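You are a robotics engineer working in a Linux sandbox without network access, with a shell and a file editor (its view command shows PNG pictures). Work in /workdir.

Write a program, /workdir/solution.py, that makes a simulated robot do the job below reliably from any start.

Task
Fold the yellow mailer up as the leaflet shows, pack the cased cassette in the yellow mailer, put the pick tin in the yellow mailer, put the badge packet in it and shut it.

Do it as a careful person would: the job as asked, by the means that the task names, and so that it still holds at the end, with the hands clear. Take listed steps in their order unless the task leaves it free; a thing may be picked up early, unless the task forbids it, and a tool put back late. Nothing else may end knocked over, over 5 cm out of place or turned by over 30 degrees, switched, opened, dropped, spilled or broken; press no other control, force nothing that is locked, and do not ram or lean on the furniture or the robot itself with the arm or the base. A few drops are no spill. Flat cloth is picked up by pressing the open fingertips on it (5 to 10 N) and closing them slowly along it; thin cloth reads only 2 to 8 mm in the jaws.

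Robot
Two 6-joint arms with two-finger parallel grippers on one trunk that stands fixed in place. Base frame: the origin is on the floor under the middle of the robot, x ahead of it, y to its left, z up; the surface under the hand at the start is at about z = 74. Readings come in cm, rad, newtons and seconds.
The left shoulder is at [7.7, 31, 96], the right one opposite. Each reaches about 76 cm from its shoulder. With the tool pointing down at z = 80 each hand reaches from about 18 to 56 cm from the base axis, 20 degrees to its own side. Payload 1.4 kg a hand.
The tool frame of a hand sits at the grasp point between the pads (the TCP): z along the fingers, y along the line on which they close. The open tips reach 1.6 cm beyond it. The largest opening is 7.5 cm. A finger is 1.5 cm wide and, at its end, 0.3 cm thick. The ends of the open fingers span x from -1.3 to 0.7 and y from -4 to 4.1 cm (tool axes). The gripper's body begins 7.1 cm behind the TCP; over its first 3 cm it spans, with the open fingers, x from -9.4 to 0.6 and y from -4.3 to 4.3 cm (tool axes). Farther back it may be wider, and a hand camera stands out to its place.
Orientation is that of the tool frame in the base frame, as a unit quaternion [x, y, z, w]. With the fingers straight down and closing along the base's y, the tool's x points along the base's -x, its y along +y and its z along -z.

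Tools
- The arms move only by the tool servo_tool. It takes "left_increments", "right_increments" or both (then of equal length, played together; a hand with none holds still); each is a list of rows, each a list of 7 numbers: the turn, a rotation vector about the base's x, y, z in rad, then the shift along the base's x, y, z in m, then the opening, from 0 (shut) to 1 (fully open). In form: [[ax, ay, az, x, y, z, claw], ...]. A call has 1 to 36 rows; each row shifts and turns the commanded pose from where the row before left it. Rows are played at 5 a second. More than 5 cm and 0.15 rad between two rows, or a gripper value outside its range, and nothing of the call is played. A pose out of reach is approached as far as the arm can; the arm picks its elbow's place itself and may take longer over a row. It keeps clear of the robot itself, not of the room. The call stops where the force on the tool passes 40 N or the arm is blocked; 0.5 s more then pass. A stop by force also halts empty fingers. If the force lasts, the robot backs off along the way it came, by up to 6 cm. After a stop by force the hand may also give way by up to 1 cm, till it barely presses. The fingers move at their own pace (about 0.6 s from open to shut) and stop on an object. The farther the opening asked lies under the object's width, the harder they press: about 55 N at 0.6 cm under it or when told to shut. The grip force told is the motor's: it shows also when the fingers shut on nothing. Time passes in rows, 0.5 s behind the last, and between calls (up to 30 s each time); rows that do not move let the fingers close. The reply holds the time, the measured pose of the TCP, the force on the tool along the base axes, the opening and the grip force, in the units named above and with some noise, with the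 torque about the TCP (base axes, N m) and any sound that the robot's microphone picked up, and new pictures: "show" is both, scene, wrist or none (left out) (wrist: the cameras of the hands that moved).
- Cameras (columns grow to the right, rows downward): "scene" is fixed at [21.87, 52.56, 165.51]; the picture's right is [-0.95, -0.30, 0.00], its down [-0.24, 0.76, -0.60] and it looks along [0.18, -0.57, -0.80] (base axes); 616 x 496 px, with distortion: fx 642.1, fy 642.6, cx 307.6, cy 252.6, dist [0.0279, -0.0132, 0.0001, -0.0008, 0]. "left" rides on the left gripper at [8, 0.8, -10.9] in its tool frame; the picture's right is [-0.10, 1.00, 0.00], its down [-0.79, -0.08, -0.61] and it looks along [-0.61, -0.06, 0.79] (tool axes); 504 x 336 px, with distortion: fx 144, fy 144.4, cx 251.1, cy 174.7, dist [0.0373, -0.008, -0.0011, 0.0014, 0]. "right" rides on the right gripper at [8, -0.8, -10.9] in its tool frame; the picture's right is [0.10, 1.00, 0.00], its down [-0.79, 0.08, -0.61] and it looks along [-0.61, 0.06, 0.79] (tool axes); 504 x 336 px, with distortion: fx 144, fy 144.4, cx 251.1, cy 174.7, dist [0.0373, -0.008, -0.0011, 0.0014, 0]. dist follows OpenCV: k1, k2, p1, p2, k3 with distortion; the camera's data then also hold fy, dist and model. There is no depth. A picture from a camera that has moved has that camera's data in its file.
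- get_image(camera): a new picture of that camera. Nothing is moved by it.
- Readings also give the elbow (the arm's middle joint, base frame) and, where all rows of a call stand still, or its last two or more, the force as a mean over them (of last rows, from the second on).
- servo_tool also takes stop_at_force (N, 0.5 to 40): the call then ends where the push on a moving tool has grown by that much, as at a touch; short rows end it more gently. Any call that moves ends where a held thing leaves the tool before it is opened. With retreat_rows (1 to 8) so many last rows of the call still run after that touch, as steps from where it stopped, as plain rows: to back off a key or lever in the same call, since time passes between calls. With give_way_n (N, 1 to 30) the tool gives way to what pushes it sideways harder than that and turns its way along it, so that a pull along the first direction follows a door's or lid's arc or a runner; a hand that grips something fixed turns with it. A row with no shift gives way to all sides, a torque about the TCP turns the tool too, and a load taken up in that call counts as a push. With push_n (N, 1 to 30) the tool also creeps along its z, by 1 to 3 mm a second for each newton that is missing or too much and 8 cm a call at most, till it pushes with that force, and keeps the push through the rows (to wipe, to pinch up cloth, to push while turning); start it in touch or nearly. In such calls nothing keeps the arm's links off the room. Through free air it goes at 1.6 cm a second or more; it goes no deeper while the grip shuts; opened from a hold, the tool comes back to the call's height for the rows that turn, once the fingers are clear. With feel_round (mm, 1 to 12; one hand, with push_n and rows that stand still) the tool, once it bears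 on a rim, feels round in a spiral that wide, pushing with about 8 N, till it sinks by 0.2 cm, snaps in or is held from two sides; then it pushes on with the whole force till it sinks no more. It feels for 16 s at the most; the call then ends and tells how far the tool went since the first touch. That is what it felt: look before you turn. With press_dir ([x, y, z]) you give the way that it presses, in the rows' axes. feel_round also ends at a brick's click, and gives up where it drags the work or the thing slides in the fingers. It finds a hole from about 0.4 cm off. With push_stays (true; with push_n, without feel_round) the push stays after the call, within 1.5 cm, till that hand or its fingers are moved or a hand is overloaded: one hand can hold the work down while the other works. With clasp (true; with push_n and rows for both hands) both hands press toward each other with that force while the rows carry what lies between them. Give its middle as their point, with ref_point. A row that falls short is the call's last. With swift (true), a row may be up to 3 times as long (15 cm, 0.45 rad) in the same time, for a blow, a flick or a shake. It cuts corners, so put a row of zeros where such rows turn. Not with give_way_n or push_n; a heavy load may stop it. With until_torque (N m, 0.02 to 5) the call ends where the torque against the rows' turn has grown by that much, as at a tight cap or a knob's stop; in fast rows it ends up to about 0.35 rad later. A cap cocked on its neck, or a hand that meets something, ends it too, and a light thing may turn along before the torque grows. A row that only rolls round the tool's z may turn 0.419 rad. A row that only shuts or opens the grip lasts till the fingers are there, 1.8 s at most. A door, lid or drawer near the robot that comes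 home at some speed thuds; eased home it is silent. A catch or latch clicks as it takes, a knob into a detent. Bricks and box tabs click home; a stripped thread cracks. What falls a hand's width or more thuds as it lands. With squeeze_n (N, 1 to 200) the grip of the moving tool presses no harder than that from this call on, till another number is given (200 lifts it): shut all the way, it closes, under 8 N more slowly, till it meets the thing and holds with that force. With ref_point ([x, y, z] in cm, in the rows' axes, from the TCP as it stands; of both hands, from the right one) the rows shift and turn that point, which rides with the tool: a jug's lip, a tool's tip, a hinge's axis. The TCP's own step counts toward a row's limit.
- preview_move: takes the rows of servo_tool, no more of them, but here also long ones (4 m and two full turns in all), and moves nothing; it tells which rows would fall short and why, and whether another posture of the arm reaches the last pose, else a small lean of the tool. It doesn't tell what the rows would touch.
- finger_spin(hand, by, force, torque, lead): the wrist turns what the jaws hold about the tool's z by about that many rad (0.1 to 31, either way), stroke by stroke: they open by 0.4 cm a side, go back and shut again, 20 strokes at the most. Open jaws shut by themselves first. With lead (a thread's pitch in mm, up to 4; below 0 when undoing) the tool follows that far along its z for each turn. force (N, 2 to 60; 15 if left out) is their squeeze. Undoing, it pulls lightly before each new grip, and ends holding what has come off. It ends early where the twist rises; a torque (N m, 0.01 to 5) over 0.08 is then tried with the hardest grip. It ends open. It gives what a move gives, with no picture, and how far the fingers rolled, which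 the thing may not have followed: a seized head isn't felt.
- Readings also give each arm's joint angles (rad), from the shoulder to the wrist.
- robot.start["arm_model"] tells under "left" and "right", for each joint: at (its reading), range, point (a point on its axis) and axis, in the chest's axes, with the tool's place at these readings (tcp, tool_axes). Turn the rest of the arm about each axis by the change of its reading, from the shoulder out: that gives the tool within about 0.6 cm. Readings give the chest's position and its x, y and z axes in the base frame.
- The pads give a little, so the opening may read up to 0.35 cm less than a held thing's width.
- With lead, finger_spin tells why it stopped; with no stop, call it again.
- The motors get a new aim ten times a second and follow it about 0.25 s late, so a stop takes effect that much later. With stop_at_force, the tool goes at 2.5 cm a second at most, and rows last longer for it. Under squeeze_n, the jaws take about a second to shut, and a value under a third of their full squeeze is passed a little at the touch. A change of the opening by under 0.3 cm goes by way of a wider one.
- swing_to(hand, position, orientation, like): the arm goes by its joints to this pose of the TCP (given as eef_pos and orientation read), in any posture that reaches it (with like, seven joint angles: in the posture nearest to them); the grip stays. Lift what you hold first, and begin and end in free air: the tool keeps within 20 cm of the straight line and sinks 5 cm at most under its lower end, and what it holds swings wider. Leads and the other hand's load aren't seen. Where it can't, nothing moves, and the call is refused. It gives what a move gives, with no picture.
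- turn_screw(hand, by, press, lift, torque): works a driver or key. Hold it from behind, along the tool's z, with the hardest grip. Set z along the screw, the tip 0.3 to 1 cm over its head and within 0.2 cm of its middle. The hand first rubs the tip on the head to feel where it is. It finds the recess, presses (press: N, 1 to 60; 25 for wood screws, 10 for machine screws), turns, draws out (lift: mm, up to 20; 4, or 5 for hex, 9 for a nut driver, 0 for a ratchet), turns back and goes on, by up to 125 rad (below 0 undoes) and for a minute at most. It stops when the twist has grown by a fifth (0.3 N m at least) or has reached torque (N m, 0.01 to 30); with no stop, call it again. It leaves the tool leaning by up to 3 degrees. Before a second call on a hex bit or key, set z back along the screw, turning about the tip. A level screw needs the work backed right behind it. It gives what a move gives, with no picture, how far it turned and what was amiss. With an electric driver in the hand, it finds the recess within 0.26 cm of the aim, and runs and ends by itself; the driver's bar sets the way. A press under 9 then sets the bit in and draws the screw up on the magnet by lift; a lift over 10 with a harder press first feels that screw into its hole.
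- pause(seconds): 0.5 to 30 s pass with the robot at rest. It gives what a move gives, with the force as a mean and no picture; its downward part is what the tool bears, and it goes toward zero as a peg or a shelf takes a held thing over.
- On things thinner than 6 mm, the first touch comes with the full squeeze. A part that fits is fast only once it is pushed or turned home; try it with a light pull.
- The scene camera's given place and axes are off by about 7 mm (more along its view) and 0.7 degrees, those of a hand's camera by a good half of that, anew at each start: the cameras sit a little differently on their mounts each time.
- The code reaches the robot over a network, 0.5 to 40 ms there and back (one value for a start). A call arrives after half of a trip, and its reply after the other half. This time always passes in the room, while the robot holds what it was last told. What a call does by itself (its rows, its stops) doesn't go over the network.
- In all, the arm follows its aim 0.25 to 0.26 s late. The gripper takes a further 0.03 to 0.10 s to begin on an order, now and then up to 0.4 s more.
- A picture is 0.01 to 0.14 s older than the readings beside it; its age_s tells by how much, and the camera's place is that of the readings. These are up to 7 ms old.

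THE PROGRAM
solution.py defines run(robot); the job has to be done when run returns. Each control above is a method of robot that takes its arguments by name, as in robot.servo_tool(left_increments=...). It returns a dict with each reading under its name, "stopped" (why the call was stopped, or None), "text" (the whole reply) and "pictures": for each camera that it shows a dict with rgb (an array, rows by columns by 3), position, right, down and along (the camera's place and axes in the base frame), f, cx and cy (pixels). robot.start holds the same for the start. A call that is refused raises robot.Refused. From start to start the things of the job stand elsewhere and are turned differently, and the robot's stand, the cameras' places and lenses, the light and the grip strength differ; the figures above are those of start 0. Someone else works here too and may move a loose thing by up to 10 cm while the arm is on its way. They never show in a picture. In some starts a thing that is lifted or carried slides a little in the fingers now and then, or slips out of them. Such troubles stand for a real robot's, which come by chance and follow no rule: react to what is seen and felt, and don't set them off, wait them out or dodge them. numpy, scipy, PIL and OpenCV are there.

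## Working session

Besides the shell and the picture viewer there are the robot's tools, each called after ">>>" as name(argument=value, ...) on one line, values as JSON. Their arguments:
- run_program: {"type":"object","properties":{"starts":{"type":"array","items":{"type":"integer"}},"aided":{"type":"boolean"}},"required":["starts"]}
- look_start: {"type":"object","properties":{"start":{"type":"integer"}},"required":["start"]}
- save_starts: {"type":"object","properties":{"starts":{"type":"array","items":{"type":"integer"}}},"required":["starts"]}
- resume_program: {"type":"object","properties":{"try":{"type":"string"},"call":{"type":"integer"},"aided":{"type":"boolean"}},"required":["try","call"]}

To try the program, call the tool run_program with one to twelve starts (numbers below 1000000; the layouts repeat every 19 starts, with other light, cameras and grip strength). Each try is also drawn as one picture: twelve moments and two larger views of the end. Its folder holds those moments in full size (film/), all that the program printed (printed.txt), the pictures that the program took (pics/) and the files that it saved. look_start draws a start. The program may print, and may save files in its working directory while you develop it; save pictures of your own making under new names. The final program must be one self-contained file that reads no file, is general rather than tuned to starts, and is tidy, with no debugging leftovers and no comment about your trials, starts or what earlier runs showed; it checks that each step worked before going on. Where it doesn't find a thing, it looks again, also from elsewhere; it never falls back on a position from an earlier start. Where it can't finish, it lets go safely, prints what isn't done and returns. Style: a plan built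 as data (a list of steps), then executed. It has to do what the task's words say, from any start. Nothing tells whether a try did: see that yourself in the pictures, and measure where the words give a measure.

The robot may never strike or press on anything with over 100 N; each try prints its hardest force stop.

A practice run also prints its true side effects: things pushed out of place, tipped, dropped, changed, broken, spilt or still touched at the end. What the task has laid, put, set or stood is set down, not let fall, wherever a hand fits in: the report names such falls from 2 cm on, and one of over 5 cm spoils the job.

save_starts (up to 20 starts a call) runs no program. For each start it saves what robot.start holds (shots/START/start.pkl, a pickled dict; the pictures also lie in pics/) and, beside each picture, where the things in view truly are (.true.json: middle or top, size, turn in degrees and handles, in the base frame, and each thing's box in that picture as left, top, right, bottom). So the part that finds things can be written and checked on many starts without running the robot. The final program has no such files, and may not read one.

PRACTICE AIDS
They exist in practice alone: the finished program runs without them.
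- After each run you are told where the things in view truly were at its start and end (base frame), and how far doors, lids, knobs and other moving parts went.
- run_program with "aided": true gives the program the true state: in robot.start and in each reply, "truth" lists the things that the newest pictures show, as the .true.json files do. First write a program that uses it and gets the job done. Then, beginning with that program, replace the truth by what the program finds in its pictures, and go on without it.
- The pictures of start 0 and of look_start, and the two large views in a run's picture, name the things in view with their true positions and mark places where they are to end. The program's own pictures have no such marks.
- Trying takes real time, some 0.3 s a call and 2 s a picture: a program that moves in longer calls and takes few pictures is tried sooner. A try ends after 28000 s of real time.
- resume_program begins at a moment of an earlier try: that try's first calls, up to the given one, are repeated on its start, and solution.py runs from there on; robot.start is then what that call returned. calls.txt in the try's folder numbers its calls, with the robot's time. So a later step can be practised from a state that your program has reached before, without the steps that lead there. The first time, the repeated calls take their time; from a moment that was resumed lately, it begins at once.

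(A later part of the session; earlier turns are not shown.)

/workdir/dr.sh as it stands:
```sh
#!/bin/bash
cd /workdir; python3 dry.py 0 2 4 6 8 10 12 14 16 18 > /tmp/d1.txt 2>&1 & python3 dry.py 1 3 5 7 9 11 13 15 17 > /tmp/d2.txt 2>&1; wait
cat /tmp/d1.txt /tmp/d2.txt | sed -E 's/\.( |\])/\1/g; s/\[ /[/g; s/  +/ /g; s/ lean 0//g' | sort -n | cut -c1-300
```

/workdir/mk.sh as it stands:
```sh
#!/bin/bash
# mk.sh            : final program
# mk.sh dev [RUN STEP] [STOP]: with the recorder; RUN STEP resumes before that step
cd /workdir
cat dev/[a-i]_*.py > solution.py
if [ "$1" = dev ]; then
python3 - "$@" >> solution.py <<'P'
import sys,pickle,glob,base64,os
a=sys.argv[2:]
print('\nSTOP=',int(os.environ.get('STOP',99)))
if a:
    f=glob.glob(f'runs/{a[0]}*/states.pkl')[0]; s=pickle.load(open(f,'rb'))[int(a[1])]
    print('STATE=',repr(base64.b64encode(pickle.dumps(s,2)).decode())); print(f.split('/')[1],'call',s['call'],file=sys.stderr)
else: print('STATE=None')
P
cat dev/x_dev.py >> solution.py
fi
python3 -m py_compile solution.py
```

```bash
cd /workdir; time ./dr.sh
```

```text
0 x 19.5 1708 mid -6 [3cas [45 -39]->[34 -39]] [3tin [65 20]->[60 17] lean 40] [7cas [34 -39]->[51 -36]] 
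1 x 31.5 1656 mid 2 [3cas [44 -31]->[39 -32]] [7cas [38 -32]->[53 -30] lean 15] 
2 x 29.0 1818 DRAW[69 10] mid -6 [3cas [56 -41]->[35 -41] lean 15] [3tin [47 21]->[39 26]] [3pac [63 12]->[60 18] lean 40] [7cas [36 -40]->[48 -38]] 
3 x 17.5 1686 mid -6 [3pac [37 21]->[52 24]] [3tin [40 9]->[58 15] lean 15] 
4 x 18.0 1736 mid -6 [3cas [52 -38]->[35 -39] lean 15] [3pac [28 20]->[51 27]] [3tin [49 8]->[60 32] lean 30] [7cas [36 -39]->[51 -37]] 
5 x 21.0 1645 mid -6 [3pac [51 20]->[45 26]] [7cas [35 -38]->[51 -36]] 
6 x 17.5 1720 mid -4 [3cas [50 -36]->[33 -38]] [3tin [27 22]->[27 24]] [7cas [33 -38]->[49 -36]] 
7 x 25.5 1697 mid -6 [3tin [45 19]->[36 27]] [3pac [34 5]->[58 20]] 
8 x 31.0 1761 mid 4 [3cas [57 -31]->[38 -32] lean 30] [3tin [58 32]->[59 33] lean 15] [7cas [39 -32]->[51 -27]] again11 
9 x 25.5 1152 mid -8 [3pac [42 17]->[31 23]] FAIL 19 there is no way to move the pick tin [('pack', 370), ('move_aside', 340)] 
10 x 17.0 1704 mid 2 [3cas [44 -30]->[31 -30]] [3pac [34 33]->[34 33]] [7cas [31 -30]->[49 -28]] 
11 x 21.5 1739 mid -4 [3cas [49 -35]->[36 -36]] [3tin [42 25]->[43 27]] [3pac [33 21]->[30 26]] [7cas [35 -36]->[55 -35] lean 15] 
12 x 21.0 1678 mid -2 [3cas [41 -32]->[30 -33]] [7cas [30 -33]->[51 -32]] 
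13 x 18.0 1692 mid 0 [3pac [22 34]->[24 32] lean 20] [3tin [50 20]->[55 21]] 
14 x 29.5 1767 DRAW[70 14] mid -4 [3pac [51 26]->[58 26]] [3tin [62 14]->[35 27] lean 40] [7cas [47 -42]->[48 -39]] 
15 x 20.0 1675 mid 2 [3pac [39 22]->[54 24]] [3tin [56 13]->[60 27] lean 30] 
16 x 31.0 1709 mid -12 [3cas [41 -48]->[39 -48]] [3tin [47 17]->[47 21]] [3pac [39 5]->[39 20]] 
17 x 18.5 1685 mid 0 [3pac [33 25]->[52 30]] [3tin [21 13]->[55 20] lean 20] 
18 x 16.0 1673 mid -4 [3tin [38 18]->[25 26]] [3pac [51 8]->[58 18] lean 15] 
real	3m53.697s
user	7m25.955s
sys	0m2.674s
```

```bash
cd /workdir; ./mk.sh dev
```

```text
(no output)
```

>>> run_program(starts=[76,78,90,87,92,80,77,84], aided=true)

```text
start 76: the program ran to its end; ended at 1063 s after 838 calls; force stops 0; side effects: none; picture: runs/077_start76/film.png
truly, at the start (base frame, cm): yellow mailer middle [33.8, -5.7, 74.1], turned -123.0 degrees; cased cassette middle [44.9, -38.7, 77.4], turned -26.0 degrees; yellow mailer inside top [34.1, -5.9, 74.3], turned -123.0 degrees; pick tin middle [66.3, 20.4, 74.8], turned -179.0 degrees; badge packet middle [56.6, 25.4, 74.8], turned 176.0 degrees; modular synthesiser middle [43.3, 56.5, 77.1], turned -90.0 degrees; yellow mailer right outer wall middle [26.8, -16.7, 74.1], turned to -0.0 degrees (shut 90.0, open 0.0); yellow mailer right back ear middle [35.4, -20.6, 74.1], turned to 0.0 degrees (shut 90.0, open 0.0); yellow mailer back wall middle [41.8, -10.9, 74.1], turned to -0.0 degrees (shut 90.0, open 0.0); yellow plug middle [27.4, 41.8, 74.6], turned 0.0 degrees; yellow mailer right wall top middle [24.6, -20.0, 74.1], turned to 0.0 degrees (shut 90.0, open 0.0); yellow mailer right front ear middle [19.6, -10.5, 74.1], turned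 to -0.0 degrees (shut 90.0, open 0.0); yellow mailer front wall middle [25.8, -0.6, 74.1], turned to -0.0 degrees (shut 90.0, open 0.0); red plug middle [24.4, 42.1, 74.6], turned 0.0 degrees; blue plug middle [30.4, 37.7, 74.6], turned 0.0 degrees; yellow mailer right inner wall middle [22.5, -23.3, 74.1], turned to 0.0 degrees (shut 90.0, open 0.0)
truly, at the end (base frame, cm): yellow mailer inside top [39.2, -2.3, 74.3], turned -88.0 degrees; pick tin middle [37.5, -5.3, 76.8], turned 178.0 degrees; badge packet middle [37.6, 0.8, 76.8], turned 179.0 degrees; yellow mailer left wall top middle [38.5, 6.7, 81.5], turned to 84.1 degrees (shut 90.0, open 0.0); yellow mailer right wall top middle [39.0, -11.3, 81.5], turned to 85.4 degrees (shut 90.0, open 0.0); yellow mailer left lid wing middle [38.8, 5.9, 80.8], turned to 88.7 degrees (shut 90.0, open 0.0); yellow mailer right lid wing middle [39.3, -10.6, 80.8], turned to 88.8 degrees (shut 90.0, open 0.0); yellow mailer left outer wall middle [38.5, 7.0, 77.8], turned to 89.7 degrees (shut 90.0, open 0.0); yellow mailer right outer wall middle [39.0, -11.7, 77.8], turned to 89.6 degrees (shut 90.0, open 0.0); yellow mailer tuck flap middle [31.8, -2.5, 83.7], turned to 50.9 degrees (shut 90.0, open 0.0); yellow mailer lid middle [40.0, -2.3, 83.4], turned to 75.3 degrees (shut 90.0, open 0.0); purple plug middle [33.4, 36.1, 74.6], turned 0.0 degrees; yellow mailer front wall middle [32.9, -2.5, 77.8], turned to 91.0 degrees (shut 90.0, open 0.0); blue plug middle [30.4, 37.7, 74.6], turned 0.0 degrees; yellow plug middle [27.4, 41.8, 74.6], turned 0.0 degrees; red plug middle [24.4, 42.1, 74.6], turned 0.0 degrees
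truly, parts that move: yellow mailer right outer wall turns from 90 (shut) to 0 (open) degrees: -0 at the start, -0 to 90.4 on the way, 89.6 at the end; yellow mailer right back ear turns from 90 (shut) to 0 (open) degrees: 0 at the start, 0 to 172 on the way, 89.5 at the end; yellow mailer back wall turns from 90 (shut) to 0 (open) degrees: -0 at the start, -0.1 to 92.3 on the way, 84.5 at the end; yellow mailer right wall top turns from 90 (shut) to 0 (open) degrees: 0 at the start, -0.1 to 90.6 on the way, 85.4 at the end; yellow mailer right front ear turns from 90 (shut) to 0 (open) degrees: -0 at the start, -27.9 to 165.6 on the way, 89.5 at the end; yellow mailer front wall turns from 90 (shut) to 0 (open) degrees: -0 at the start, -0 to 147.1 on the way, 91 at the end; yellow mailer right inner wall turns from 90 (shut) to 0 (open) degrees: 0 at the start, -0.1 to 120.4 on the way, 93.5 at the end; yellow mailer left outer wall turns from 90 (shut) to 0 (open) degrees: -0 at the start, -0 to 90.4 on the way, 89.7 at the end
Trouble (crease the front wall): the arms fell short with the right hand.
Not yet done: crease the front wall.
Trouble (pack the cased cassette): the arms stopped in row 4 (right hand): the held thing left the tool; the commanded pose is now the measured one.
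Not yet done: pack the cased cassette.
Trouble (pack the cased cassette): the cased cassette does not go down into the box.
Not yet done: pack the cased cassette.
Trouble (pack the cased cassette): the cased cassette does not go down into the box.
Not yet done: pack the cased cassette.
Trouble (pack the cased cassette): the cased cassette does not go down into the box.
Not yet done: pack the cased cassette.
Trouble (pack the cased cassette): the cased cassette does not go down into the box.
Not yet done: pack the cased cassette.
Trouble (fold the lid's wings in): the arms stopped in row 2 (left hand): the arm was blocked (arm near the other arm); the commanded pose is now the measured one.
Not yet done: fold the lid's wings in.
Trouble (fold the lid's wings in): the arms fell short with the left hand.
Not yet done: fold the lid's wings in.
Not yet done: shut the lid.
Not yet done: shut the lid.
Not yet done: shut the lid.
Trouble (shut the lid): the left fingers read 0.0 cm.
Not yet done: shut the lid.
FAILED at 23 shut the lid t 1062.5

start 78: the program ran to its end; ended at 757 s after 575 calls; force stops 0; side effects: none; picture: runs/077_start78/film.png
truly, at the start (base frame, cm): yellow mailer middle [39.2, -10.0, 74.1], turned -94.0 degrees; cased cassette middle [56.4, -41.2, 77.4], turned 9.0 degrees; yellow mailer inside top [39.6, -10.0, 74.3], turned -94.0 degrees; pick tin middle [47.0, 20.6, 74.8], turned 130.0 degrees; badge packet middle [68.9, 9.6, 74.8], turned -46.0 degrees; yellow mailer right outer wall middle [38.2, -23.0, 74.1], turned to -0.0 degrees (shut 90.0, open 0.0); yellow mailer right front ear middle [28.9, -20.9, 74.1], turned to -0.0 degrees (shut 90.0, open 0.0); yellow mailer right wall top middle [37.9, -27.0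, 74.1], turned to 0.0 degrees (shut 90.0, open 0.0); red plug middle [34.4, 37.1, 74.6], turned 0.0 degrees; yellow mailer right inner wall middle [37.6, -30.9, 74.1], turned to 0.0 degrees (shut 90.0, open 0.0); yellow mailer front wall middle [29.7, -9.3, 74.1], turned to -0.0 degrees (shut 90.0, open 0.0); yellow plug middle [37.4, 36.8, 74.6], turned 0.0 degrees; yellow mailer right back ear middle [47.7, -22.3, 74.1], turned to 0.0 degrees (shut 90.0, open 0.0); blue plug middle [40.4, 32.7, 74.6], turned 0.0 degrees; yellow mailer back wall middle [48.7, -10.7, 74.1], turned to -0.0 degrees (shut 90.0, open 0.0); purple plug middle [43.4, 31.1, 74.6], turned 0.0 degrees
truly, at the end (base frame, cm): yellow mailer middle [44.8, -9.3, 74.1], turned -83.0 degrees; cased cassette middle [49.3, -8.1, 77.8], turned 97.0 degrees; yellow mailer inside top [45.2, -9.2, 74.3], turned -83.0 degrees; pick tin middle [43.7, -12.4, 75.1], turned -171.0 degrees; badge packet middle [43.1, -5.9, 75.1], turned 8.0 degrees; yellow mailer right wall top middle [46.0, -18.3, 81.5], turned to 84.7 degrees (shut 90.0, open 0.0); yellow mailer right lid wing middle [49.5, -18.6, 86.6], turned to 53.9 degrees (shut 90.0, open 0.0); yellow mailer right front ear middle [42.5, -18.7, 77.9], turned to 89.5 degrees (shut 90.0, open 0.0); yellow mailer tuck flap middle [46.8, -9.1, 94.6], turned to 44.4 degrees (shut 90.0, open 0.0); yellow mailer right outer wall middle [46.0, -18.6, 77.8], turned to 89.6 degrees (shut 90.0, open 0.0); yellow mailer right inner wall middle [45.9, -17.9, 77.9], turned to 94.7 degrees (shut 90.0, open 0.0); yellow mailer front wall middle [38.7, -10.0, 77.8], turned to 85.7 degrees (shut 90.0, open 0.0); yellow mailer right back ear middle [49.6, -17.8,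 77.9], turned to 89.5 degrees (shut 90.0, open 0.0); yellow mailer left lid wing middle [47.1, 0.8, 86.6], turned to 54.5 degrees (shut 90.0, open 0.0); yellow mailer lid middle [50.5, -8.6, 87.1], turned to 16.7 degrees (shut 90.0, open 0.0); blue plug middle [40.4, 32.7, 74.6], turned 0.0 degrees
truly, parts that move: yellow mailer right outer wall turns from 90 (shut) to 0 (open) degrees: -0 at the start, -0.2 to 90.4 on the way, 89.6 at the end; yellow mailer right front ear turns from 90 (shut) to 0 (open) degrees: -0 at the start, -21.3 to 163.6 on the way, 89.5 at the end; yellow mailer right wall top turns from 90 (shut) to 0 (open) degrees: 0 at the start, 0 to 90.2 on the way, 84.7 at the end; yellow mailer right inner wall turns from 90 (shut) to 0 (open) degrees: 0 at the start, -0.1 to 120.9 on the way, 94.7 at the end; yellow mailer front wall turns from 90 (shut) to 0 (open) degrees: -0 at the start, -0 to 144.3 on the way, 85.7 at the end; yellow mailer right back ear turns from 90 (shut) to 0 (open) degrees: 0 at the start, 0 to 172 on the way, 89.5 at the end; yellow mailer back wall turns from 90 (shut) to 0 (open) degrees: -0 at the start, -0 to 92.3 on the way, 83.7 at the end; yellow mailer left outer wall turns from 90 (shut) to 0 (open) degrees: -0 at the start, -0.1 to 90.4 on the way, 89.6 at the end
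Not yet done: bring far things within reach.
Trouble (fold the lid's wings in): the arms fell short with the left hand.
Not yet done: fold the lid's wings in.
Trouble (fold the lid's wings in): the right hand cannot reach [ 36. -11.  86.].
Not yet done: fold the lid's wings in.
Trouble (fold the lid's wings in): the left fingers read 0.0 cm.
Not yet done: fold the lid's wings in.
Trouble (fold the lid's wings in): the left fingers read 0.0 cm.
Not yet done: fold the lid's wings in.
FAILED at 22 fold the lid's wings in t 757.1

start 90: the program ran to its end; ended at 787 s after 607 calls; force stops 0; side effects: none; picture: runs/077_start90/film.png
truly, at the start (base frame, cm): yellow mailer middle [44.2, -7.7, 74.1], turned -109.0 degrees; cased cassette middle [47.1, -42.4, 77.4], turned -21.0 degrees; yellow mailer inside top [44.6, -7.8, 74.3], turned -109.0 degrees; pick tin middle [69.8, 14.3, 74.8], turned 36.0 degrees; badge packet middle [51.2, 26.2, 74.8], turned 70.0 degrees; yellow mailer right front ear middle [31.5, -15.7, 74.1], turned to -0.0 degrees (shut 90.0, open 0.0); yellow mailer right outer wall middle [40.0, -20.0, 74.1], turned to -0.0 degrees (shut 90.0, open 0.0); yellow mailer right wall top middle [38.7, -23.8, 74.1], turned to 0.0 degrees (shut 90.0, open 0.0); yellow mailer right inner wall middle [37.4, -27.5, 74.1], turned to 0.0 degrees (shut 90.0, open 0.0); red plug middle [34.4, 42.1, 74.6], turned 0.0 degrees; yellow mailer front wall middle [35.2, -4.6, 74.1], turned to -0.0 degrees (shut 90.0, open 0.0); yellow mailer right back ear middle [49.3, -21.8, 74.1], turned to 0.0 degrees (shut 90.0, open 0.0); yellow plug middle [37.4, 41.8, 74.6], turned 0.0 degrees; blue plug middle [40.4, 37.7, 74.6], turned 0.0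 degrees; yellow mailer back wall middle [53.3, -10.8, 74.1], turned to -0.0 degrees (shut 90.0, open 0.0); purple plug middle [43.4, 36.1, 74.6], turned 0.0 degrees
truly, at the end (base frame, cm): yellow mailer middle [50.4, -10.6, 74.1], turned -79.0 degrees; cased cassette middle [53.1, -8.9, 77.7], turned 100.0 degrees; pick tin middle [48.8, -13.1, 75.1], turned 7.0 degrees; badge packet middle [48.0, -6.2, 75.1], turned 10.0 degrees; yellow mailer tuck flap middle [46.4, -11.4, 90.4], turned to 46.2 degrees (shut 90.0, open 0.0); yellow mailer right front ear middle [48.7, -20.1, 77.8], turned to 89.5 degrees (shut 90.0, open 0.0); yellow mailer right lid wing middle [52.8, -18.6, 84.0], turned to 88.2 degrees (shut 90.0, open 0.0); yellow mailer front wall middle [44.4, -11.8, 77.8], turned to 86.3 degrees (shut 90.0, open 0.0); yellow mailer right wall top middle [52.1, -19.5, 81.5], turned to 88.4 degrees (shut 90.0, open 0.0); yellow mailer right inner wall middle [52.1, -19.1, 77.9], turned to 91.1 degrees (shut 90.0, open 0.0); yellow mailer right outer wall middle [52.2, -19.8, 77.8], turned to 89.6 degrees (shut 90.0, open 0.0); yellow mailer lid middle [53.3, -10.0, 85.8], turned to 46.3 degrees (shut 90.0, open 0.0); yellow mailer left wall top middle [48.7, -1.7, 81.5], turned to 84.6 degrees (shut 90.0, open 0.0); purple plug middle [43.4, 36.1, 74.6], turned 0.0 degrees; yellow mailer left lid wing middle [49.7, -2.3, 84.0], turned to 88.2 degrees (shut 90.0, open 0.0); blue plug middle [40.4, 37.7, 74.6], turned 0.0 degrees
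truly, parts that move: yellow mailer right front ear turns from 90 (shut) to 0 (open) degrees: -0 at the start, -23.9 to 162.6 on the way, 89.5 at the end; yellow mailer right outer wall turns from 90 (shut) to 0 (open) degrees: -0 at the start, -0.1 to 90.4 on the way, 89.6 at the end; yellow mailer right wall top turns from 90 (shut) to 0 (open) degrees: 0 at the start, -0.5 to 90.3 on the way, 88.4 at the end; yellow mailer right inner wall turns from 90 (shut) to 0 (open) degrees: 0 at the start, -0.1 to 119.5 on the way, 91.1 at the end; yellow mailer front wall turns from 90 (shut) to 0 (open) degrees: -0 at the start, -0.1 to 145.2 on the way, 86.3 at the end; yellow mailer right back ear turns from 90 (shut) to 0 (open) degrees: 0 at the start, 0 to 172 on the way, 89.5 at the end; yellow mailer back wall turns from 90 (shut) to 0 (open) degrees: -0 at the start, -0 to 92.3 on the way, 84 at the end; yellow mailer left front ear turns from 90 (shut) to 0 (open) degrees: -0 at the start, -23.9 to 164.3 on the way, 89.5 at the end
Not yet done: bring far things within reach.
Trouble (fold the lid's wings in): the arms fell short with the right hand.
Not yet done: fold the lid's wings in.
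Trouble (fold the lid's wings in): the arms fell short with the right hand.
Not yet done: fold the lid's wings in.
Trouble (shut the lid): the left fingers read 0.0 cm.
Not yet done: shut the lid.
Trouble (shut the lid): the left fingers read 0.0 cm.
Not yet done: shut the lid.
Trouble (shut the lid): the left fingers read 0.0 cm.
Not yet done: shut the lid.
Trouble (shut the lid): the left fingers read 0.0 cm.
Not yet done: shut the lid.
FAILED at 23 shut the lid t 786.7

start 87: the program ran to its end; ended at 806 s after 609 calls; force stops 2, the hardest at 40 N; side effects: none; picture: runs/077_start87/film.png
truly, at the start (base frame, cm): yellow mailer middle [36.1, -6.6, 74.1], turned -104.0 degrees; cased cassette middle [48.9, -35.2, 77.4], turned -15.0 degrees; yellow mailer inside top [36.5, -6.6, 74.3], turned -104.0 degrees; pick tin middle [42.4, 25.5, 74.8], turned -108.0 degrees; badge packet middle [32.8, 20.9, 74.8], turned 57.0 degrees; yellow mailer left front ear middle [29.7, 7.0, 74.1], turned to -0.0 degrees (shut 90.0, open 0.0); yellow mailer right front ear middle [24.2, -15.7, 74.1], turned to -0.0 degrees (shut 90.0, open 0.0); yellow mailer right outer wall middle [33.0, -19.2, 74.1], turned to -0.0 degrees (shut 90.0, open 0.0); yellow mailer right wall top middle [32.1, -23.1, 74.1], turned to 0.0 degrees (shut 90.0, open 0.0); yellow mailer front wall middle [26.8, -4.3, 74.1], turned to -0.0 degrees (shut 90.0, open 0.0); yellow mailer left outer wall middle [39.1, 6.1, 74.1], turned to -0.0 degrees (shut 90.0, open 0.0); yellow mailer right inner wall middle [31.2, -26.9, 74.1], turned to 0.0 degrees (shut 90.0, open 0.0); yellow mailer left wall top middle [40.1, 10.0, 74.1], turned to 0.0 degrees (shut 90.0, open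 0.0); yellow mailer left inner wall middle [41.0, 13.8, 74.1], turned to 0.0 degrees (shut 90.0, open 0.0); yellow mailer right back ear middle [42.5, -20.1, 74.1], turned to 0.0 degrees (shut 90.0, open 0.0); yellow mailer back wall middle [45.4, -8.8, 74.1], turned to -0.0 degrees (shut 90.0, open 0.0)
truly, at the end (base frame, cm): yellow mailer left wall top middle [39.5, 8.0, 81.5], turned to 85.1 degrees (shut 90.0, open 0.0); yellow mailer left front ear middle [36.0, 7.9, 77.9], turned to 89.5 degrees (shut 90.0, open 0.0); yellow mailer right wall top middle [39.6, -10.1, 81.5], turned to 87.8 degrees (shut 90.0, open 0.0); yellow mailer left outer wall middle [39.5, 8.3, 77.8], turned to 89.6 degrees (shut 90.0, open 0.0); yellow mailer left inner wall middle [39.5, 7.6, 77.9], turned to 94.3 degrees (shut 90.0, open 0.0); yellow mailer left lid wing middle [40.5, 7.2, 78.6], turned to 89.2 degrees (shut 90.0, open 0.0); yellow mailer right front ear middle [36.0, -10.1, 77.9], turned to 89.5 degrees (shut 90.0, open 0.0); yellow mailer right outer wall middle [39.6, -10.4, 77.8], turned to 89.6 degrees (shut 90.0, open 0.0); yellow mailer right inner wall middle [39.6, -9.7, 77.9], turned to 91.6 degrees (shut 90.0, open 0.0); yellow mailer right lid wing middle [40.6, -9.3, 78.6], turned to 89.2 degrees (shut 90.0, open 0.0); yellow mailer lid middle [40.5, -1.1, 81.3], turned to 97.0 degrees (shut 90.0, open 0.0); yellow mailer tuck flap middle [34.4, -1.1, 77.9], turned to 81.8 degrees (shut 90.0, open 0.0); yellow mailer front wall middle [33.4, -1.1, 77.8], turned to 85.2 degrees (shut 90.0, open 0.0); yellow mailer back wall middle [45.8, -1.0, 77.8], turned to 84.1 degrees (shut 90.0, open 0.0); purple plug middle [33.4, 41.1, 74.6], turned 0.0 degrees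; blue plug middle [30.4, 42.7, 74.6], turned 0.0 degrees
truly, parts that move: yellow mailer left front ear turns from 90 (shut) to 0 (open) degrees: -0 at the start, -21.9 to 164 on the way, 89.5 at the end; yellow mailer right front ear turns from 90 (shut) to 0 (open) degrees: -0 at the start, -21.9 to 164.9 on the way, 89.5 at the end; yellow mailer right outer wall turns from 90 (shut) to 0 (open) degrees: -0 at the start, -0.1 to 90.4 on the way, 89.6 at the end; yellow mailer right wall top turns from 90 (shut) to 0 (open) degrees: 0 at the start, -0.1 to 90.8 on the way, 87.8 at the end; yellow mailer front wall turns from 90 (shut) to 0 (open) degrees: -0 at the start, -0 to 144.5 on the way, 85.2 at the end; yellow mailer left outer wall turns from 90 (shut) to 0 (open) degrees: -0 at the start, -0 to 90.4 on the way, 89.6 at the end; yellow mailer right inner wall turns from 90 (shut) to 0 (open) degrees: 0 at the start, -0.2 to 119.7 on the way, 91.6 at the end; yellow mailer left wall top turns from 90 (shut) to 0 (open) degrees: 0 at the start, -0.1 to 98.9 on the way, 85.1 at the end
Trouble (crease the front wall): the arms stopped in row 15 (right hand): the held thing left the tool; the commanded pose is now the measured one.
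Not yet done: crease the front wall.
Trouble (stand the front wall up): the arms stopped in row 9 (right hand): the force on the tool passed its limit at 40 N (the readings are from after the stop); the commanded pose is now the measured one.
Not yet done: stand the front wall up.
Not yet done: stand the front wall up.
Trouble (fold the lid's wings in): the arms fell short with the right hand.
Not yet done: fold the lid's wings in.
ALL DONE t 806.4

start 92: the program ran to its end; ended at 808 s after 629 calls; force stops 0; side effects: none; picture: runs/077_start92/film.png
truly, at the start (base frame, cm): yellow mailer middle [46.2, -18.3, 74.1], turned -103.0 degrees; cased cassette middle [41.1, -48.4, 77.4], turned 2.0 degrees; yellow mailer inside top [46.6, -18.4, 74.3], turned -103.0 degrees; pick tin middle [46.8, 17.3, 74.8], turned 143.0 degrees; badge packet middle [38.8, 5.0, 74.8], turned 20.0 degrees; yellow plug middle [37.4, 36.8, 74.6], turned 0.0 degrees; red plug middle [34.4, 37.1, 74.6], turned 0.0 degrees; blue plug middle [40.4, 32.7, 74.6], turned 0.0 degrees; purple plug middle [43.4, 31.1, 74.6], turned 0.0 degrees; modular synthesiser middle [53.3, 51.5, 77.1], turned -90.0 degrees; yellow mailer right front ear middle [34.5, -27.6, 74.1], turned to -0.0 degrees (shut 90.0, open 0.0); yellow mailer front wall middle [37.0, -16.2, 74.1], turned to -0.0 degrees (shut 90.0, open 0.0); yellow mailer right outer wall middle [43.3, -31.0, 74.1], turned to -0.0 degrees (shut 90.0, open 0.0); yellow mailer right wall top middle [42.5, -34.9, 74.1], turned to 0.0 degrees (shut 90.0, open 0.0); yellow mailer right inner wall middle [41.6, -38.7, 74.1], turned to 0.0 degrees (shut 90.0, open 0.0); yellow mailer left front ear middle [39.7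, -4.9, 74.1], turned to -0.0 degrees (shut 90.0, open 0.0)
truly, at the end (base frame, cm): cased cassette middle [43.1, -0.4, 77.7], turned 92.0 degrees; yellow mailer inside top [39.8, -0.7, 74.3], turned -88.0 degrees; pick tin middle [38.6, -3.6, 75.1], turned -177.0 degrees; badge packet middle [38.2, 2.6, 75.1], turned 2.0 degrees; yellow mailer left wall top middle [39.1, 8.3, 81.5], turned to 85.9 degrees (shut 90.0, open 0.0); yellow mailer left lid wing middle [39.4, 7.6, 80.9], turned to 88.8 degrees (shut 90.0, open 0.0); yellow mailer left outer wall middle [39.1, 8.7, 77.8], turned to 89.6 degrees (shut 90.0, open 0.0); yellow mailer right wall top middle [39.7, -9.7, 81.5], turned to 87.6 degrees (shut 90.0, open 0.0); yellow mailer right lid wing middle [40.0, -8.9, 80.9], turned to 88.8 degrees (shut 90.0, open 0.0); yellow mailer right outer wall middle [39.7, -10.0, 77.8], turned to 89.6 degrees (shut 90.0, open 0.0); yellow mailer tuck flap middle [32.4, -0.9, 83.8], turned to 50.5 degrees (shut 90.0, open 0.0); yellow mailer lid middle [40.6, -0.6, 83.4], turned to 75.5 degrees (shut 90.0, open 0.0); purple plug middle [43.4, 31.1, 74.6], turned 0.0 degrees; blue plug middle [40.4, 32.7, 74.6], turned 0.0 degrees; yellow mailer front wall middle [33.5, -0.9, 77.8], turned to 91.0 degrees (shut 90.0, open 0.0); yellow plug middle [37.4, 36.8, 74.6], turned 0.0 degrees
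truly, parts that move: yellow mailer right front ear turns from 90 (shut) to 0 (open) degrees: -0 at the start, -22.9 to 164.2 on the way, 89.5 at the end; yellow mailer front wall turns from 90 (shut) to 0 (open) degrees: -0 at the start, -0 to 144.9 on the way, 91 at the end; yellow mailer right outer wall turns from 90 (shut) to 0 (open) degrees: -0 at the start, -0.1 to 90.4 on the way, 89.6 at the end; yellow mailer right wall top turns from 90 (shut) to 0 (open) degrees: 0 at the start, -0.3 to 92.3 on the way, 87.6 at the end; yellow mailer right inner wall turns from 90 (shut) to 0 (open) degrees: 0 at the start, -0.1 to 120.2 on the way, 91.9 at the end; yellow mailer left front ear turns from 90 (shut) to 0 (open) degrees: -0 at the start, -22.9 to 163.6 on the way, 89.5 at the end; yellow mailer left wall top turns from 90 (shut) to 0 (open) degrees: 0 at the start, 0 to 99.4 on the way, 85.9 at the end; yellow mailer left outer wall turns from 90 (shut) to 0 (open) degrees: -0 at the start, -0.1 to 90.4 on the way, 89.6 at the end
Not yet done: square the blank up.
Trouble (fold the lid's wings in): the arms stopped in row 1 (left hand): the arm was blocked (arm near the other arm); the commanded pose is now the measured one.
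Not yet done: fold the lid's wings in.
Not yet done: shut the lid.
Not yet done: shut the lid.
Not yet done: shut the lid.
Not yet done: shut the lid.
FAILED at 23 shut the lid t 808.0

start 80: the program ran to its end; ended at 751 s after 568 calls; force stops 8, the hardest at 52 N; side effects: none; picture: runs/077_start80/film.png
truly, at the start (base frame, cm): yellow mailer middle [30.5, -8.9, 74.1], turned -103.0 degrees; cased cassette middle [52.4, -37.8, 77.4], turned 16.0 degrees; yellow mailer inside top [30.9, -9.0, 74.3], turned -103.0 degrees; pick tin middle [49.7, 8.4, 74.8], turned 4.0 degrees; badge packet middle [28.0, 20.5, 74.8], turned -3.0 degrees; yellow mailer left wall top middle [34.4, 7.7, 74.1], turned to 0.0 degrees (shut 90.0, open 0.0); yellow mailer left inner wall middle [35.3, 11.5, 74.1], turned to 0.0 degrees (shut 90.0, open 0.0); yellow mailer left outer wall middle [33.5, 3.8, 74.1], turned to -0.0 degrees (shut 90.0, open 0.0); yellow mailer left front ear middle [24.0, 4.6, 74.1], turned to -0.0 degrees (shut 90.0, open 0.0); yellow mailer left back ear middle [42.3, 0.3, 74.1], turned to 0.0 degrees (shut 90.0, open 0.0); yellow mailer front wall middle [21.2, -6.7, 74.1], turned to -0.0 degrees (shut 90.0, open 0.0); yellow mailer right outer wall middle [27.5, -21.5, 74.1], turned to -0.0 degrees (shut 90.0, open 0.0); yellow mailer right wall top middle [26.6, -25.4, 74.1], turned to 0.0 degrees (shut 90.0, open 0.0); yellow mailer right back ear middle [37.0, -22.4, 74.1], turned to 0.0 degrees (shut 90.0, open 0.0); yellow mailer right inner wall middle [25.7, -29.2, 74.1], turned to 0.0 degrees (shut 90.0, open 0.0); yellow mailer back wall middle [39.8, -11.1, 74.1], turned to -0.0 degrees (shut 90.0, open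 0.0)
truly, at the end (base frame, cm): yellow mailer middle [40.9, -3.5, 74.1], turned -91.0 degrees; cased cassette middle [44.4, -3.5, 77.7], turned 90.0 degrees; yellow mailer inside top [41.3, -3.6, 74.3], turned -91.0 degrees; pick tin middle [39.9, -6.6, 75.1], turned -3.0 degrees; badge packet middle [35.7, 25.5, 74.8], turned 2.0 degrees; yellow mailer right wall top middle [40.7, -12.6, 81.5], turned to 85.4 degrees (shut 90.0, open 0.0); yellow mailer right lid wing middle [48.0, -14.7, 87.1], turned to 0.1 degrees (shut 90.0, open 0.0); yellow mailer left wall top middle [41.2, 5.5, 81.5], turned to 87.5 degrees (shut 90.0, open 0.0); yellow mailer left lid wing middle [48.6, 7.2, 87.1], turned to -1.2 degrees (shut 90.0, open 0.0); yellow mailer right front ear middle [37.2, -12.5, 77.9], turned to 89.5 degrees (shut 90.0, open 0.0); yellow mailer left front ear middle [37.6, 5.5, 77.9], turned to 89.5 degrees (shut 90.0, open 0.0); yellow mailer right outer wall middle [40.7, -12.9, 77.8], turned to 89.6 degrees (shut 90.0, open 0.0); yellow mailer right inner wall middle [40.7, -12.2, 77.9], turned to 94.0 degrees (shut 90.0, open 0.0); yellow mailer left outer wall middle [41.2, 5.8, 77.8], turned to 89.6 degrees (shut 90.0, open 0.0); yellow mailer left inner wall middle [41.2, 5.1, 77.9], turned to 91.9 degrees (shut 90.0, open 0.0); yellow mailer right back ear middle [44.4, -12.6, 77.9], turned to 89.5 degrees (shut 90.0, open 0.0)
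truly, parts that move: yellow mailer left wall top turns from 90 (shut) to 0 (open) degrees: 0 at the start, -0.2 to 99.1 on the way, 87.5 at the end; yellow mailer left inner wall turns from 90 (shut) to 0 (open) degrees: 0 at the start, 0 to 120 on the way, 91.9 at the end; yellow mailer left outer wall turns from 90 (shut) to 0 (open) degrees: -0 at the start, -0.5 to 90.4 on the way, 89.6 at the end; yellow mailer left front ear turns from 90 (shut) to 0 (open) degrees: -0 at the start, -23.1 to 164 on the way, 89.5 at the end; yellow mailer left back ear turns from 90 (shut) to 0 (open) degrees: 0 at the start, 0 to 172 on the way, 89.5 at the end; yellow mailer front wall turns from 90 (shut) to 0 (open) degrees: -0 at the start, -0 to 144.9 on the way, 85.6 at the end; yellow mailer right outer wall turns from 90 (shut) to 0 (open) degrees: -0 at the start, -0 to 90.4 on the way, 89.6 at the end; yellow mailer right wall top turns from 90 (shut) to 0 (open) degrees: 0 at the start, 0 to 90.8 on the way, 85.4 at the end
Trouble (make room for folding): the left fingers read 0.0 cm.
Not yet done: make room for folding.
Trouble (make room for folding): the arms stopped in row 2 (left hand): the force on the tool passed its limit at 40 N (the readings are from after the stop); the commanded pose is now the measured one.
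Not yet done: make room for folding.
Trouble (stand the front wall up): the arms stopped in row 9 (right hand): the force on the tool passed its limit at 40 N (the readings are from after the stop); the commanded pose is now the measured one.
Not yet done: stand the front wall up.
Trouble (pack the badge packet): the arms stopped in row 4 (left hand): the force on the tool passed its limit at 51 N (the readings are from after the stop); the commanded pose is now the measured one.
Not yet done: pack the badge packet.
Trouble (pack the badge packet): the arms stopped in row 3 (left hand): the force on the tool passed its limit at 40 N (the readings are from after the stop); the commanded pose is now the measured one.
Not yet done: pack the badge packet.
Trouble (pack the badge packet): the arms stopped in row 4 (left hand): the force on the tool passed its limit at 51 N (the readings are from after the stop); the commanded pose is now the measured one.
Not yet done: pack the badge packet.
Trouble (pack the badge packet): the arms stopped in row 4 (left hand): the force on the tool passed its limit at 51 N (the readings are from after the stop); the commanded pose is now the measured one.
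Not yet done: pack the badge packet.
Trouble (pack the badge packet): the arms stopped in row 4 (left hand): the force on the tool passed its limit at 52 N (the readings are from after the stop); the commanded pose is now the measured one.
Not yet done: pack the badge packet.
Trouble (pack the badge packet): the arms stopped in row 4 (left hand): the force on the tool passed its limit at 51 N (the readings are from after the stop); the commanded pose is now the measured one.
Not yet done: pack the badge packet.
FAILED at 20 pack the badge packet t 751.3

start 77: the program ran to its end; ended at 467 s after 329 calls; force stops 0; side effects: mailer left side is still touched; mailer left inner is still touched; picture: runs/077_start77/film.png
truly, at the start (base frame, cm): yellow mailer middle [42.7, 8.6, 74.1], turned -105.0 degrees; cased cassette middle [43.9, -31.1, 77.4], turned 5.0 degrees; yellow mailer inside top [43.1, 8.5, 74.3], turned -105.0 degrees; pick tin middle [57.3, 37.4, 74.8], turned 33.0 degrees; badge packet middle [36.1, 37.6, 74.8], turned -1.0 degrees; yellow mailer right front ear middle [30.7, -0.3, 74.1], turned to -0.0 degrees (shut 90.0, open 0.0); yellow mailer left front ear middle [36.6, 22.3, 74.1], turned to -0.0 degrees (shut 90.0, open 0.0); yellow mailer right outer wall middle [39.5, -3.9, 74.1], turned to -0.0 degrees (shut 90.0, open 0.0); yellow mailer right wall top middle [38.5, -7.8, 74.1], turned to 0.0 degrees (shut 90.0, open 0.0); yellow mailer right inner wall middle [37.5, -11.6, 74.1], turned to 0.0 degrees (shut 90.0, open 0.0); yellow mailer front wall middle [33.5, 11.0, 74.1], turned to -0.0 degrees (shut 90.0, open 0.0); yellow mailer left outer wall middle [46.0, 21.2, 74.1], turned to -0.0 degrees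 (shut 90.0, open 0.0); yellow mailer left wall top middle [47.0, 25.1, 74.1], turned to 0.0 degrees (shut 90.0, open 0.0); yellow mailer left inner wall middle [48.0, 28.9, 74.1], turned to 0.0 degrees (shut 90.0, open 0.0); yellow mailer right back ear middle [48.9, -5.0, 74.1], turned to 0.0 degrees (shut 90.0, open 0.0); yellow mailer left back ear middle [54.8, 17.5, 74.1], turned to 0.0 degrees (shut 90.0, open 0.0)
truly, at the end (base frame, cm): yellow mailer middle [35.8, 1.9, 74.1], turned -85.0 degrees; cased cassette middle [52.6, -30.2, 77.4], turned 0.0 degrees; pick tin middle [57.3, 37.4, 74.8], turned 33.0 degrees; badge packet middle [36.1, 37.6, 74.8], turned -1.0 degrees; yellow mailer left inner wall middle [35.3, 7.6, 80.1], turned to 32.2 degrees (shut 90.0, open 0.0); yellow mailer left wall top middle [35.0, 11.2, 81.5], turned to 84.3 degrees (shut 90.0, open 0.0); yellow mailer right back ear middle [40.3, -6.7, 77.9], turned to 89.6 degrees (shut 90.0, open 0.0); yellow mailer left outer wall middle [34.9, 11.4, 77.8], turned to 87.3 degrees (shut 90.0, open 0.0); yellow mailer left front ear middle [31.5, 10.5, 77.8], turned to 89.9 degrees (shut 90.0, open 0.0); yellow mailer right front ear middle [33.2, -7.4, 77.8], turned to 88.7 degrees (shut 90.0, open 0.0); yellow mailer left back ear middle [38.6, 11.2, 77.9], turned to 89.1 degrees (shut 90.0, open 0.0); yellow mailer right outer wall middle [37.0, -11.1, 74.2], turned to 0.4 degrees (shut 90.0, open 0.0); yellow mailer right lid wing middle [44.2, -8.3, 87.1], turned to 0.2 degrees (shut 90.0, open 0.0); yellow mailer front wall middle [29.7, 1.3, 77.8], turned to 86.6 degrees (shut 90.0, open 0.0); yellow mailer right wall top middle [37.3, -15.0, 74.2], turned to -0.2 degrees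 (shut 90.0, open 0.0); yellow mailer back wall middle [42.1, 2.5, 77.8], turned to 83.5 degrees (shut 90.0, open 0.0)
truly, parts that move: yellow mailer right front ear turns from 90 (shut) to 0 (open) degrees: -0 at the start, -24.5 to 164.9 on the way, 88.7 at the end; yellow mailer left front ear turns from 90 (shut) to 0 (open) degrees: -0 at the start, -24.5 to 164.2 on the way, 89.9 at the end; yellow mailer right outer wall turns from 90 (shut) to 0 (open) degrees: -0 at the start, -0.2 to 8 on the way, 0.4 at the end; yellow mailer right wall top turns from 90 (shut) to 0 (open) degrees: 0 at the start, -0.5 to 0.3 on the way, -0.2 at the end; yellow mailer right inner wall turns from 90 (shut) to 0 (open) degrees: 0 at the start, -0.1 to 0.5 on the way, 0.3 at the end; yellow mailer front wall turns from 90 (shut) to 0 (open) degrees: -0 at the start, -0 to 145.5 on the way, 86.6 at the end; yellow mailer left outer wall turns from 90 (shut) to 0 (open) degrees: -0 at the start, -0.3 to 90.3 on the way, 87.3 at the end; yellow mailer left wall top turns from 90 (shut) to 0 (open) degrees: 0 at the start, -0.2 to 99.5 on the way, 84.3 at the end
Not yet done: bend the back wall further.
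Not yet done: raise the back wall halfway.
Trouble (roll the left wall in): the arms fell short with the left hand.
Not yet done: roll the left wall in.
Trouble (roll the left wall in): the arms fell short with the left hand.
Trouble while letting go: the arms fell short with the right hand.
Not yet done: roll the left wall in.
Trouble (roll the left wall in): the arms fell short with the right hand.
Trouble while letting go: the arms fell short with the right hand.
Not yet done: roll the left wall in.
Trouble (roll the left wall in): the arms fell short with the right hand.
Trouble while letting go: the arms fell short with the right hand.
Not yet done: roll the left wall in.
FAILED at 15 roll the left wall in t 467.2

start 84: the program ran to its end; ended at 845 s after 687 calls; force stops 2, the hardest at 41 N; side effects: none; picture: runs/077_start84/film.png
truly, at the start (base frame, cm): yellow mailer middle [45.3, 2.0, 74.1], turned -57.0 degrees; cased cassette middle [58.2, -30.9, 77.4], turned -14.0 degrees; yellow mailer inside top [45.7, 2.2, 74.3], turned -57.0 degrees; pick tin middle [58.3, 32.5, 74.8], turned 25.0 degrees; badge packet middle [43.7, 35.6, 74.8], turned -179.0 degrees; yellow mailer front wall middle [37.3, -3.1, 74.1], turned to -0.0 degrees (shut 90.0, open 0.0); yellow mailer left inner wall middle [34.0, 19.6, 74.1], turned to 0.0 degrees (shut 90.0, open 0.0); yellow mailer right front ear middle [43.7, -12.9, 74.1], turned to -0.0 degrees (shut 90.0, open 0.0); yellow mailer left wall top middle [36.1, 16.3, 74.1], turned to 0.0 degrees (shut 90.0, open 0.0); yellow mailer left outer wall middle [38.3, 12.9, 74.1], turned to -0.0 degrees (shut 90.0, open 0.0); yellow mailer left front ear middle [31.1, 6.7, 74.1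], turned to -0.0 degrees (shut 90.0, open 0.0); yellow mailer left back ear middle [46.9, 16.9, 74.1], turned to 0.0 degrees (shut 90.0, open 0.0); yellow mailer right outer wall middle [52.4, -8.9, 74.1], turned to -0.0 degrees (shut 90.0, open 0.0); yellow mailer right wall top middle [54.5, -12.3, 74.1], turned to 0.0 degrees (shut 90.0, open 0.0); yellow mailer left lid wing middle [55.3, 21.5, 74.1], turned to 0.0 degrees (shut 90.0, open 0.0); yellow mailer right inner wall middle [56.7, -15.6, 74.1], turned to 0.0 degrees (shut 90.0, open 0.0)
truly, at the end (base frame, cm): yellow mailer middle [51.3, -14.1, 74.1], turned -66.0 degrees; cased cassette middle [54.1, -11.6, 77.7], turned 113.0 degrees; pick tin middle [50.5, -17.1, 75.1], turned 23.0 degrees; badge packet middle [48.2, -11.2, 75.1], turned -157.0 degrees; yellow mailer tuck flap middle [47.5, -15.8, 90.1], turned to 46.7 degrees (shut 90.0, open 0.0); yellow mailer front wall middle [45.8, -16.6, 77.8], turned to 86.5 degrees (shut 90.0, open 0.0); yellow mailer right lid wing middle [55.5, -21.3, 83.9], turned to 88.2 degrees (shut 90.0, open 0.0); yellow mailer lid middle [53.9, -12.9, 85.7], turned to 47.4 degrees (shut 90.0, open 0.0); yellow mailer right wall top middle [55.1, -22.3, 81.5], turned to 88.6 degrees (shut 90.0, open 0.0); yellow mailer left front ear middle [44.4, -7.3, 77.8], turned to 89.5 degrees (shut 90.0, open 0.0); yellow mailer left lid wing middle [48.6, -6.2, 83.9], turned to 88.2 degrees (shut 90.0, open 0.0); yellow mailer left wall top middle [47.6, -5.8, 81.5], turned to 85.1 degrees (shut 90.0, open 0.0); yellow mailer right inner wall middle [54.9, -21.9, 77.9], turned to 90.9 degrees (shut 90.0, open 0.0); yellow mailer right outer wall middle [55.2, -22.6,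 77.8], turned to 89.6 degrees (shut 90.0, open 0.0); yellow mailer left inner wall middle [47.7, -6.2, 77.9], turned to 94.3 degrees (shut 90.0, open 0.0); yellow mailer left outer wall middle [47.4, -5.5, 77.8], turned to 89.6 degrees (shut 90.0, open 0.0)
truly, parts that move: yellow mailer front wall turns from 90 (shut) to 0 (open) degrees: -0 at the start, -0 to 146 on the way, 86.5 at the end; yellow mailer left inner wall turns from 90 (shut) to 0 (open) degrees: 0 at the start, -0.1 to 117.8 on the way, 94.3 at the end; yellow mailer right front ear turns from 90 (shut) to 0 (open) degrees: -0 at the start, -26.2 to 165.3 on the way, 89.5 at the end; yellow mailer left wall top turns from 90 (shut) to 0 (open) degrees: 0 at the start, -0.4 to 99.1 on the way, 85.1 at the end; yellow mailer left outer wall turns from 90 (shut) to 0 (open) degrees: -0 at the start, -0.1 to 90.4 on the way, 89.6 at the end; yellow mailer left front ear turns from 90 (shut) to 0 (open) degrees: -0 at the start, -26.2 to 164.8 on the way, 89.5 at the end; yellow mailer left back ear turns from 90 (shut) to 0 (open) degrees: 0 at the start, 0 to 172 on the way, 89.5 at the end; yellow mailer right outer wall turns from 90 (shut) to 0 (open) degrees: -0 at the start, -0.3 to 90.4 on the way, 89.6 at the end
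Not yet done: square the blank up.
Not yet done: square the blank up.
Trouble (fold the left back ear): the finger does not get under the left back ear.
Not yet done: fold the left back ear.
Trouble (bend the back wall further): the arms stopped in row 6 (left hand): the force on the tool passed its limit at 40 N (the readings are from after the stop); the commanded pose is now the measured one.
Not yet done: bend the back wall further.
Trouble (bend the back wall further): the arms stopped in row 6 (left hand): the force on the tool passed its limit at 41 N (the readings are from after the stop); the commanded pose is now the measured one.
Trouble (fold the lid's wings in): the arms fell short with the left hand.
Not yet done: fold the lid's wings in.
Trouble (shut the lid): the arms fell short with the right hand.
Not yet done: shut the lid.
Trouble (shut the lid): the left fingers read 0.0 cm.
Not yet done: shut the lid.
Trouble (shut the lid): the left fingers read 0.0 cm.
Not yet done: shut the lid.
Trouble (shut the lid): the left fingers read 0.0 cm.
Not yet done: shut the lid.
FAILED at 23 shut the lid t 844.5
```

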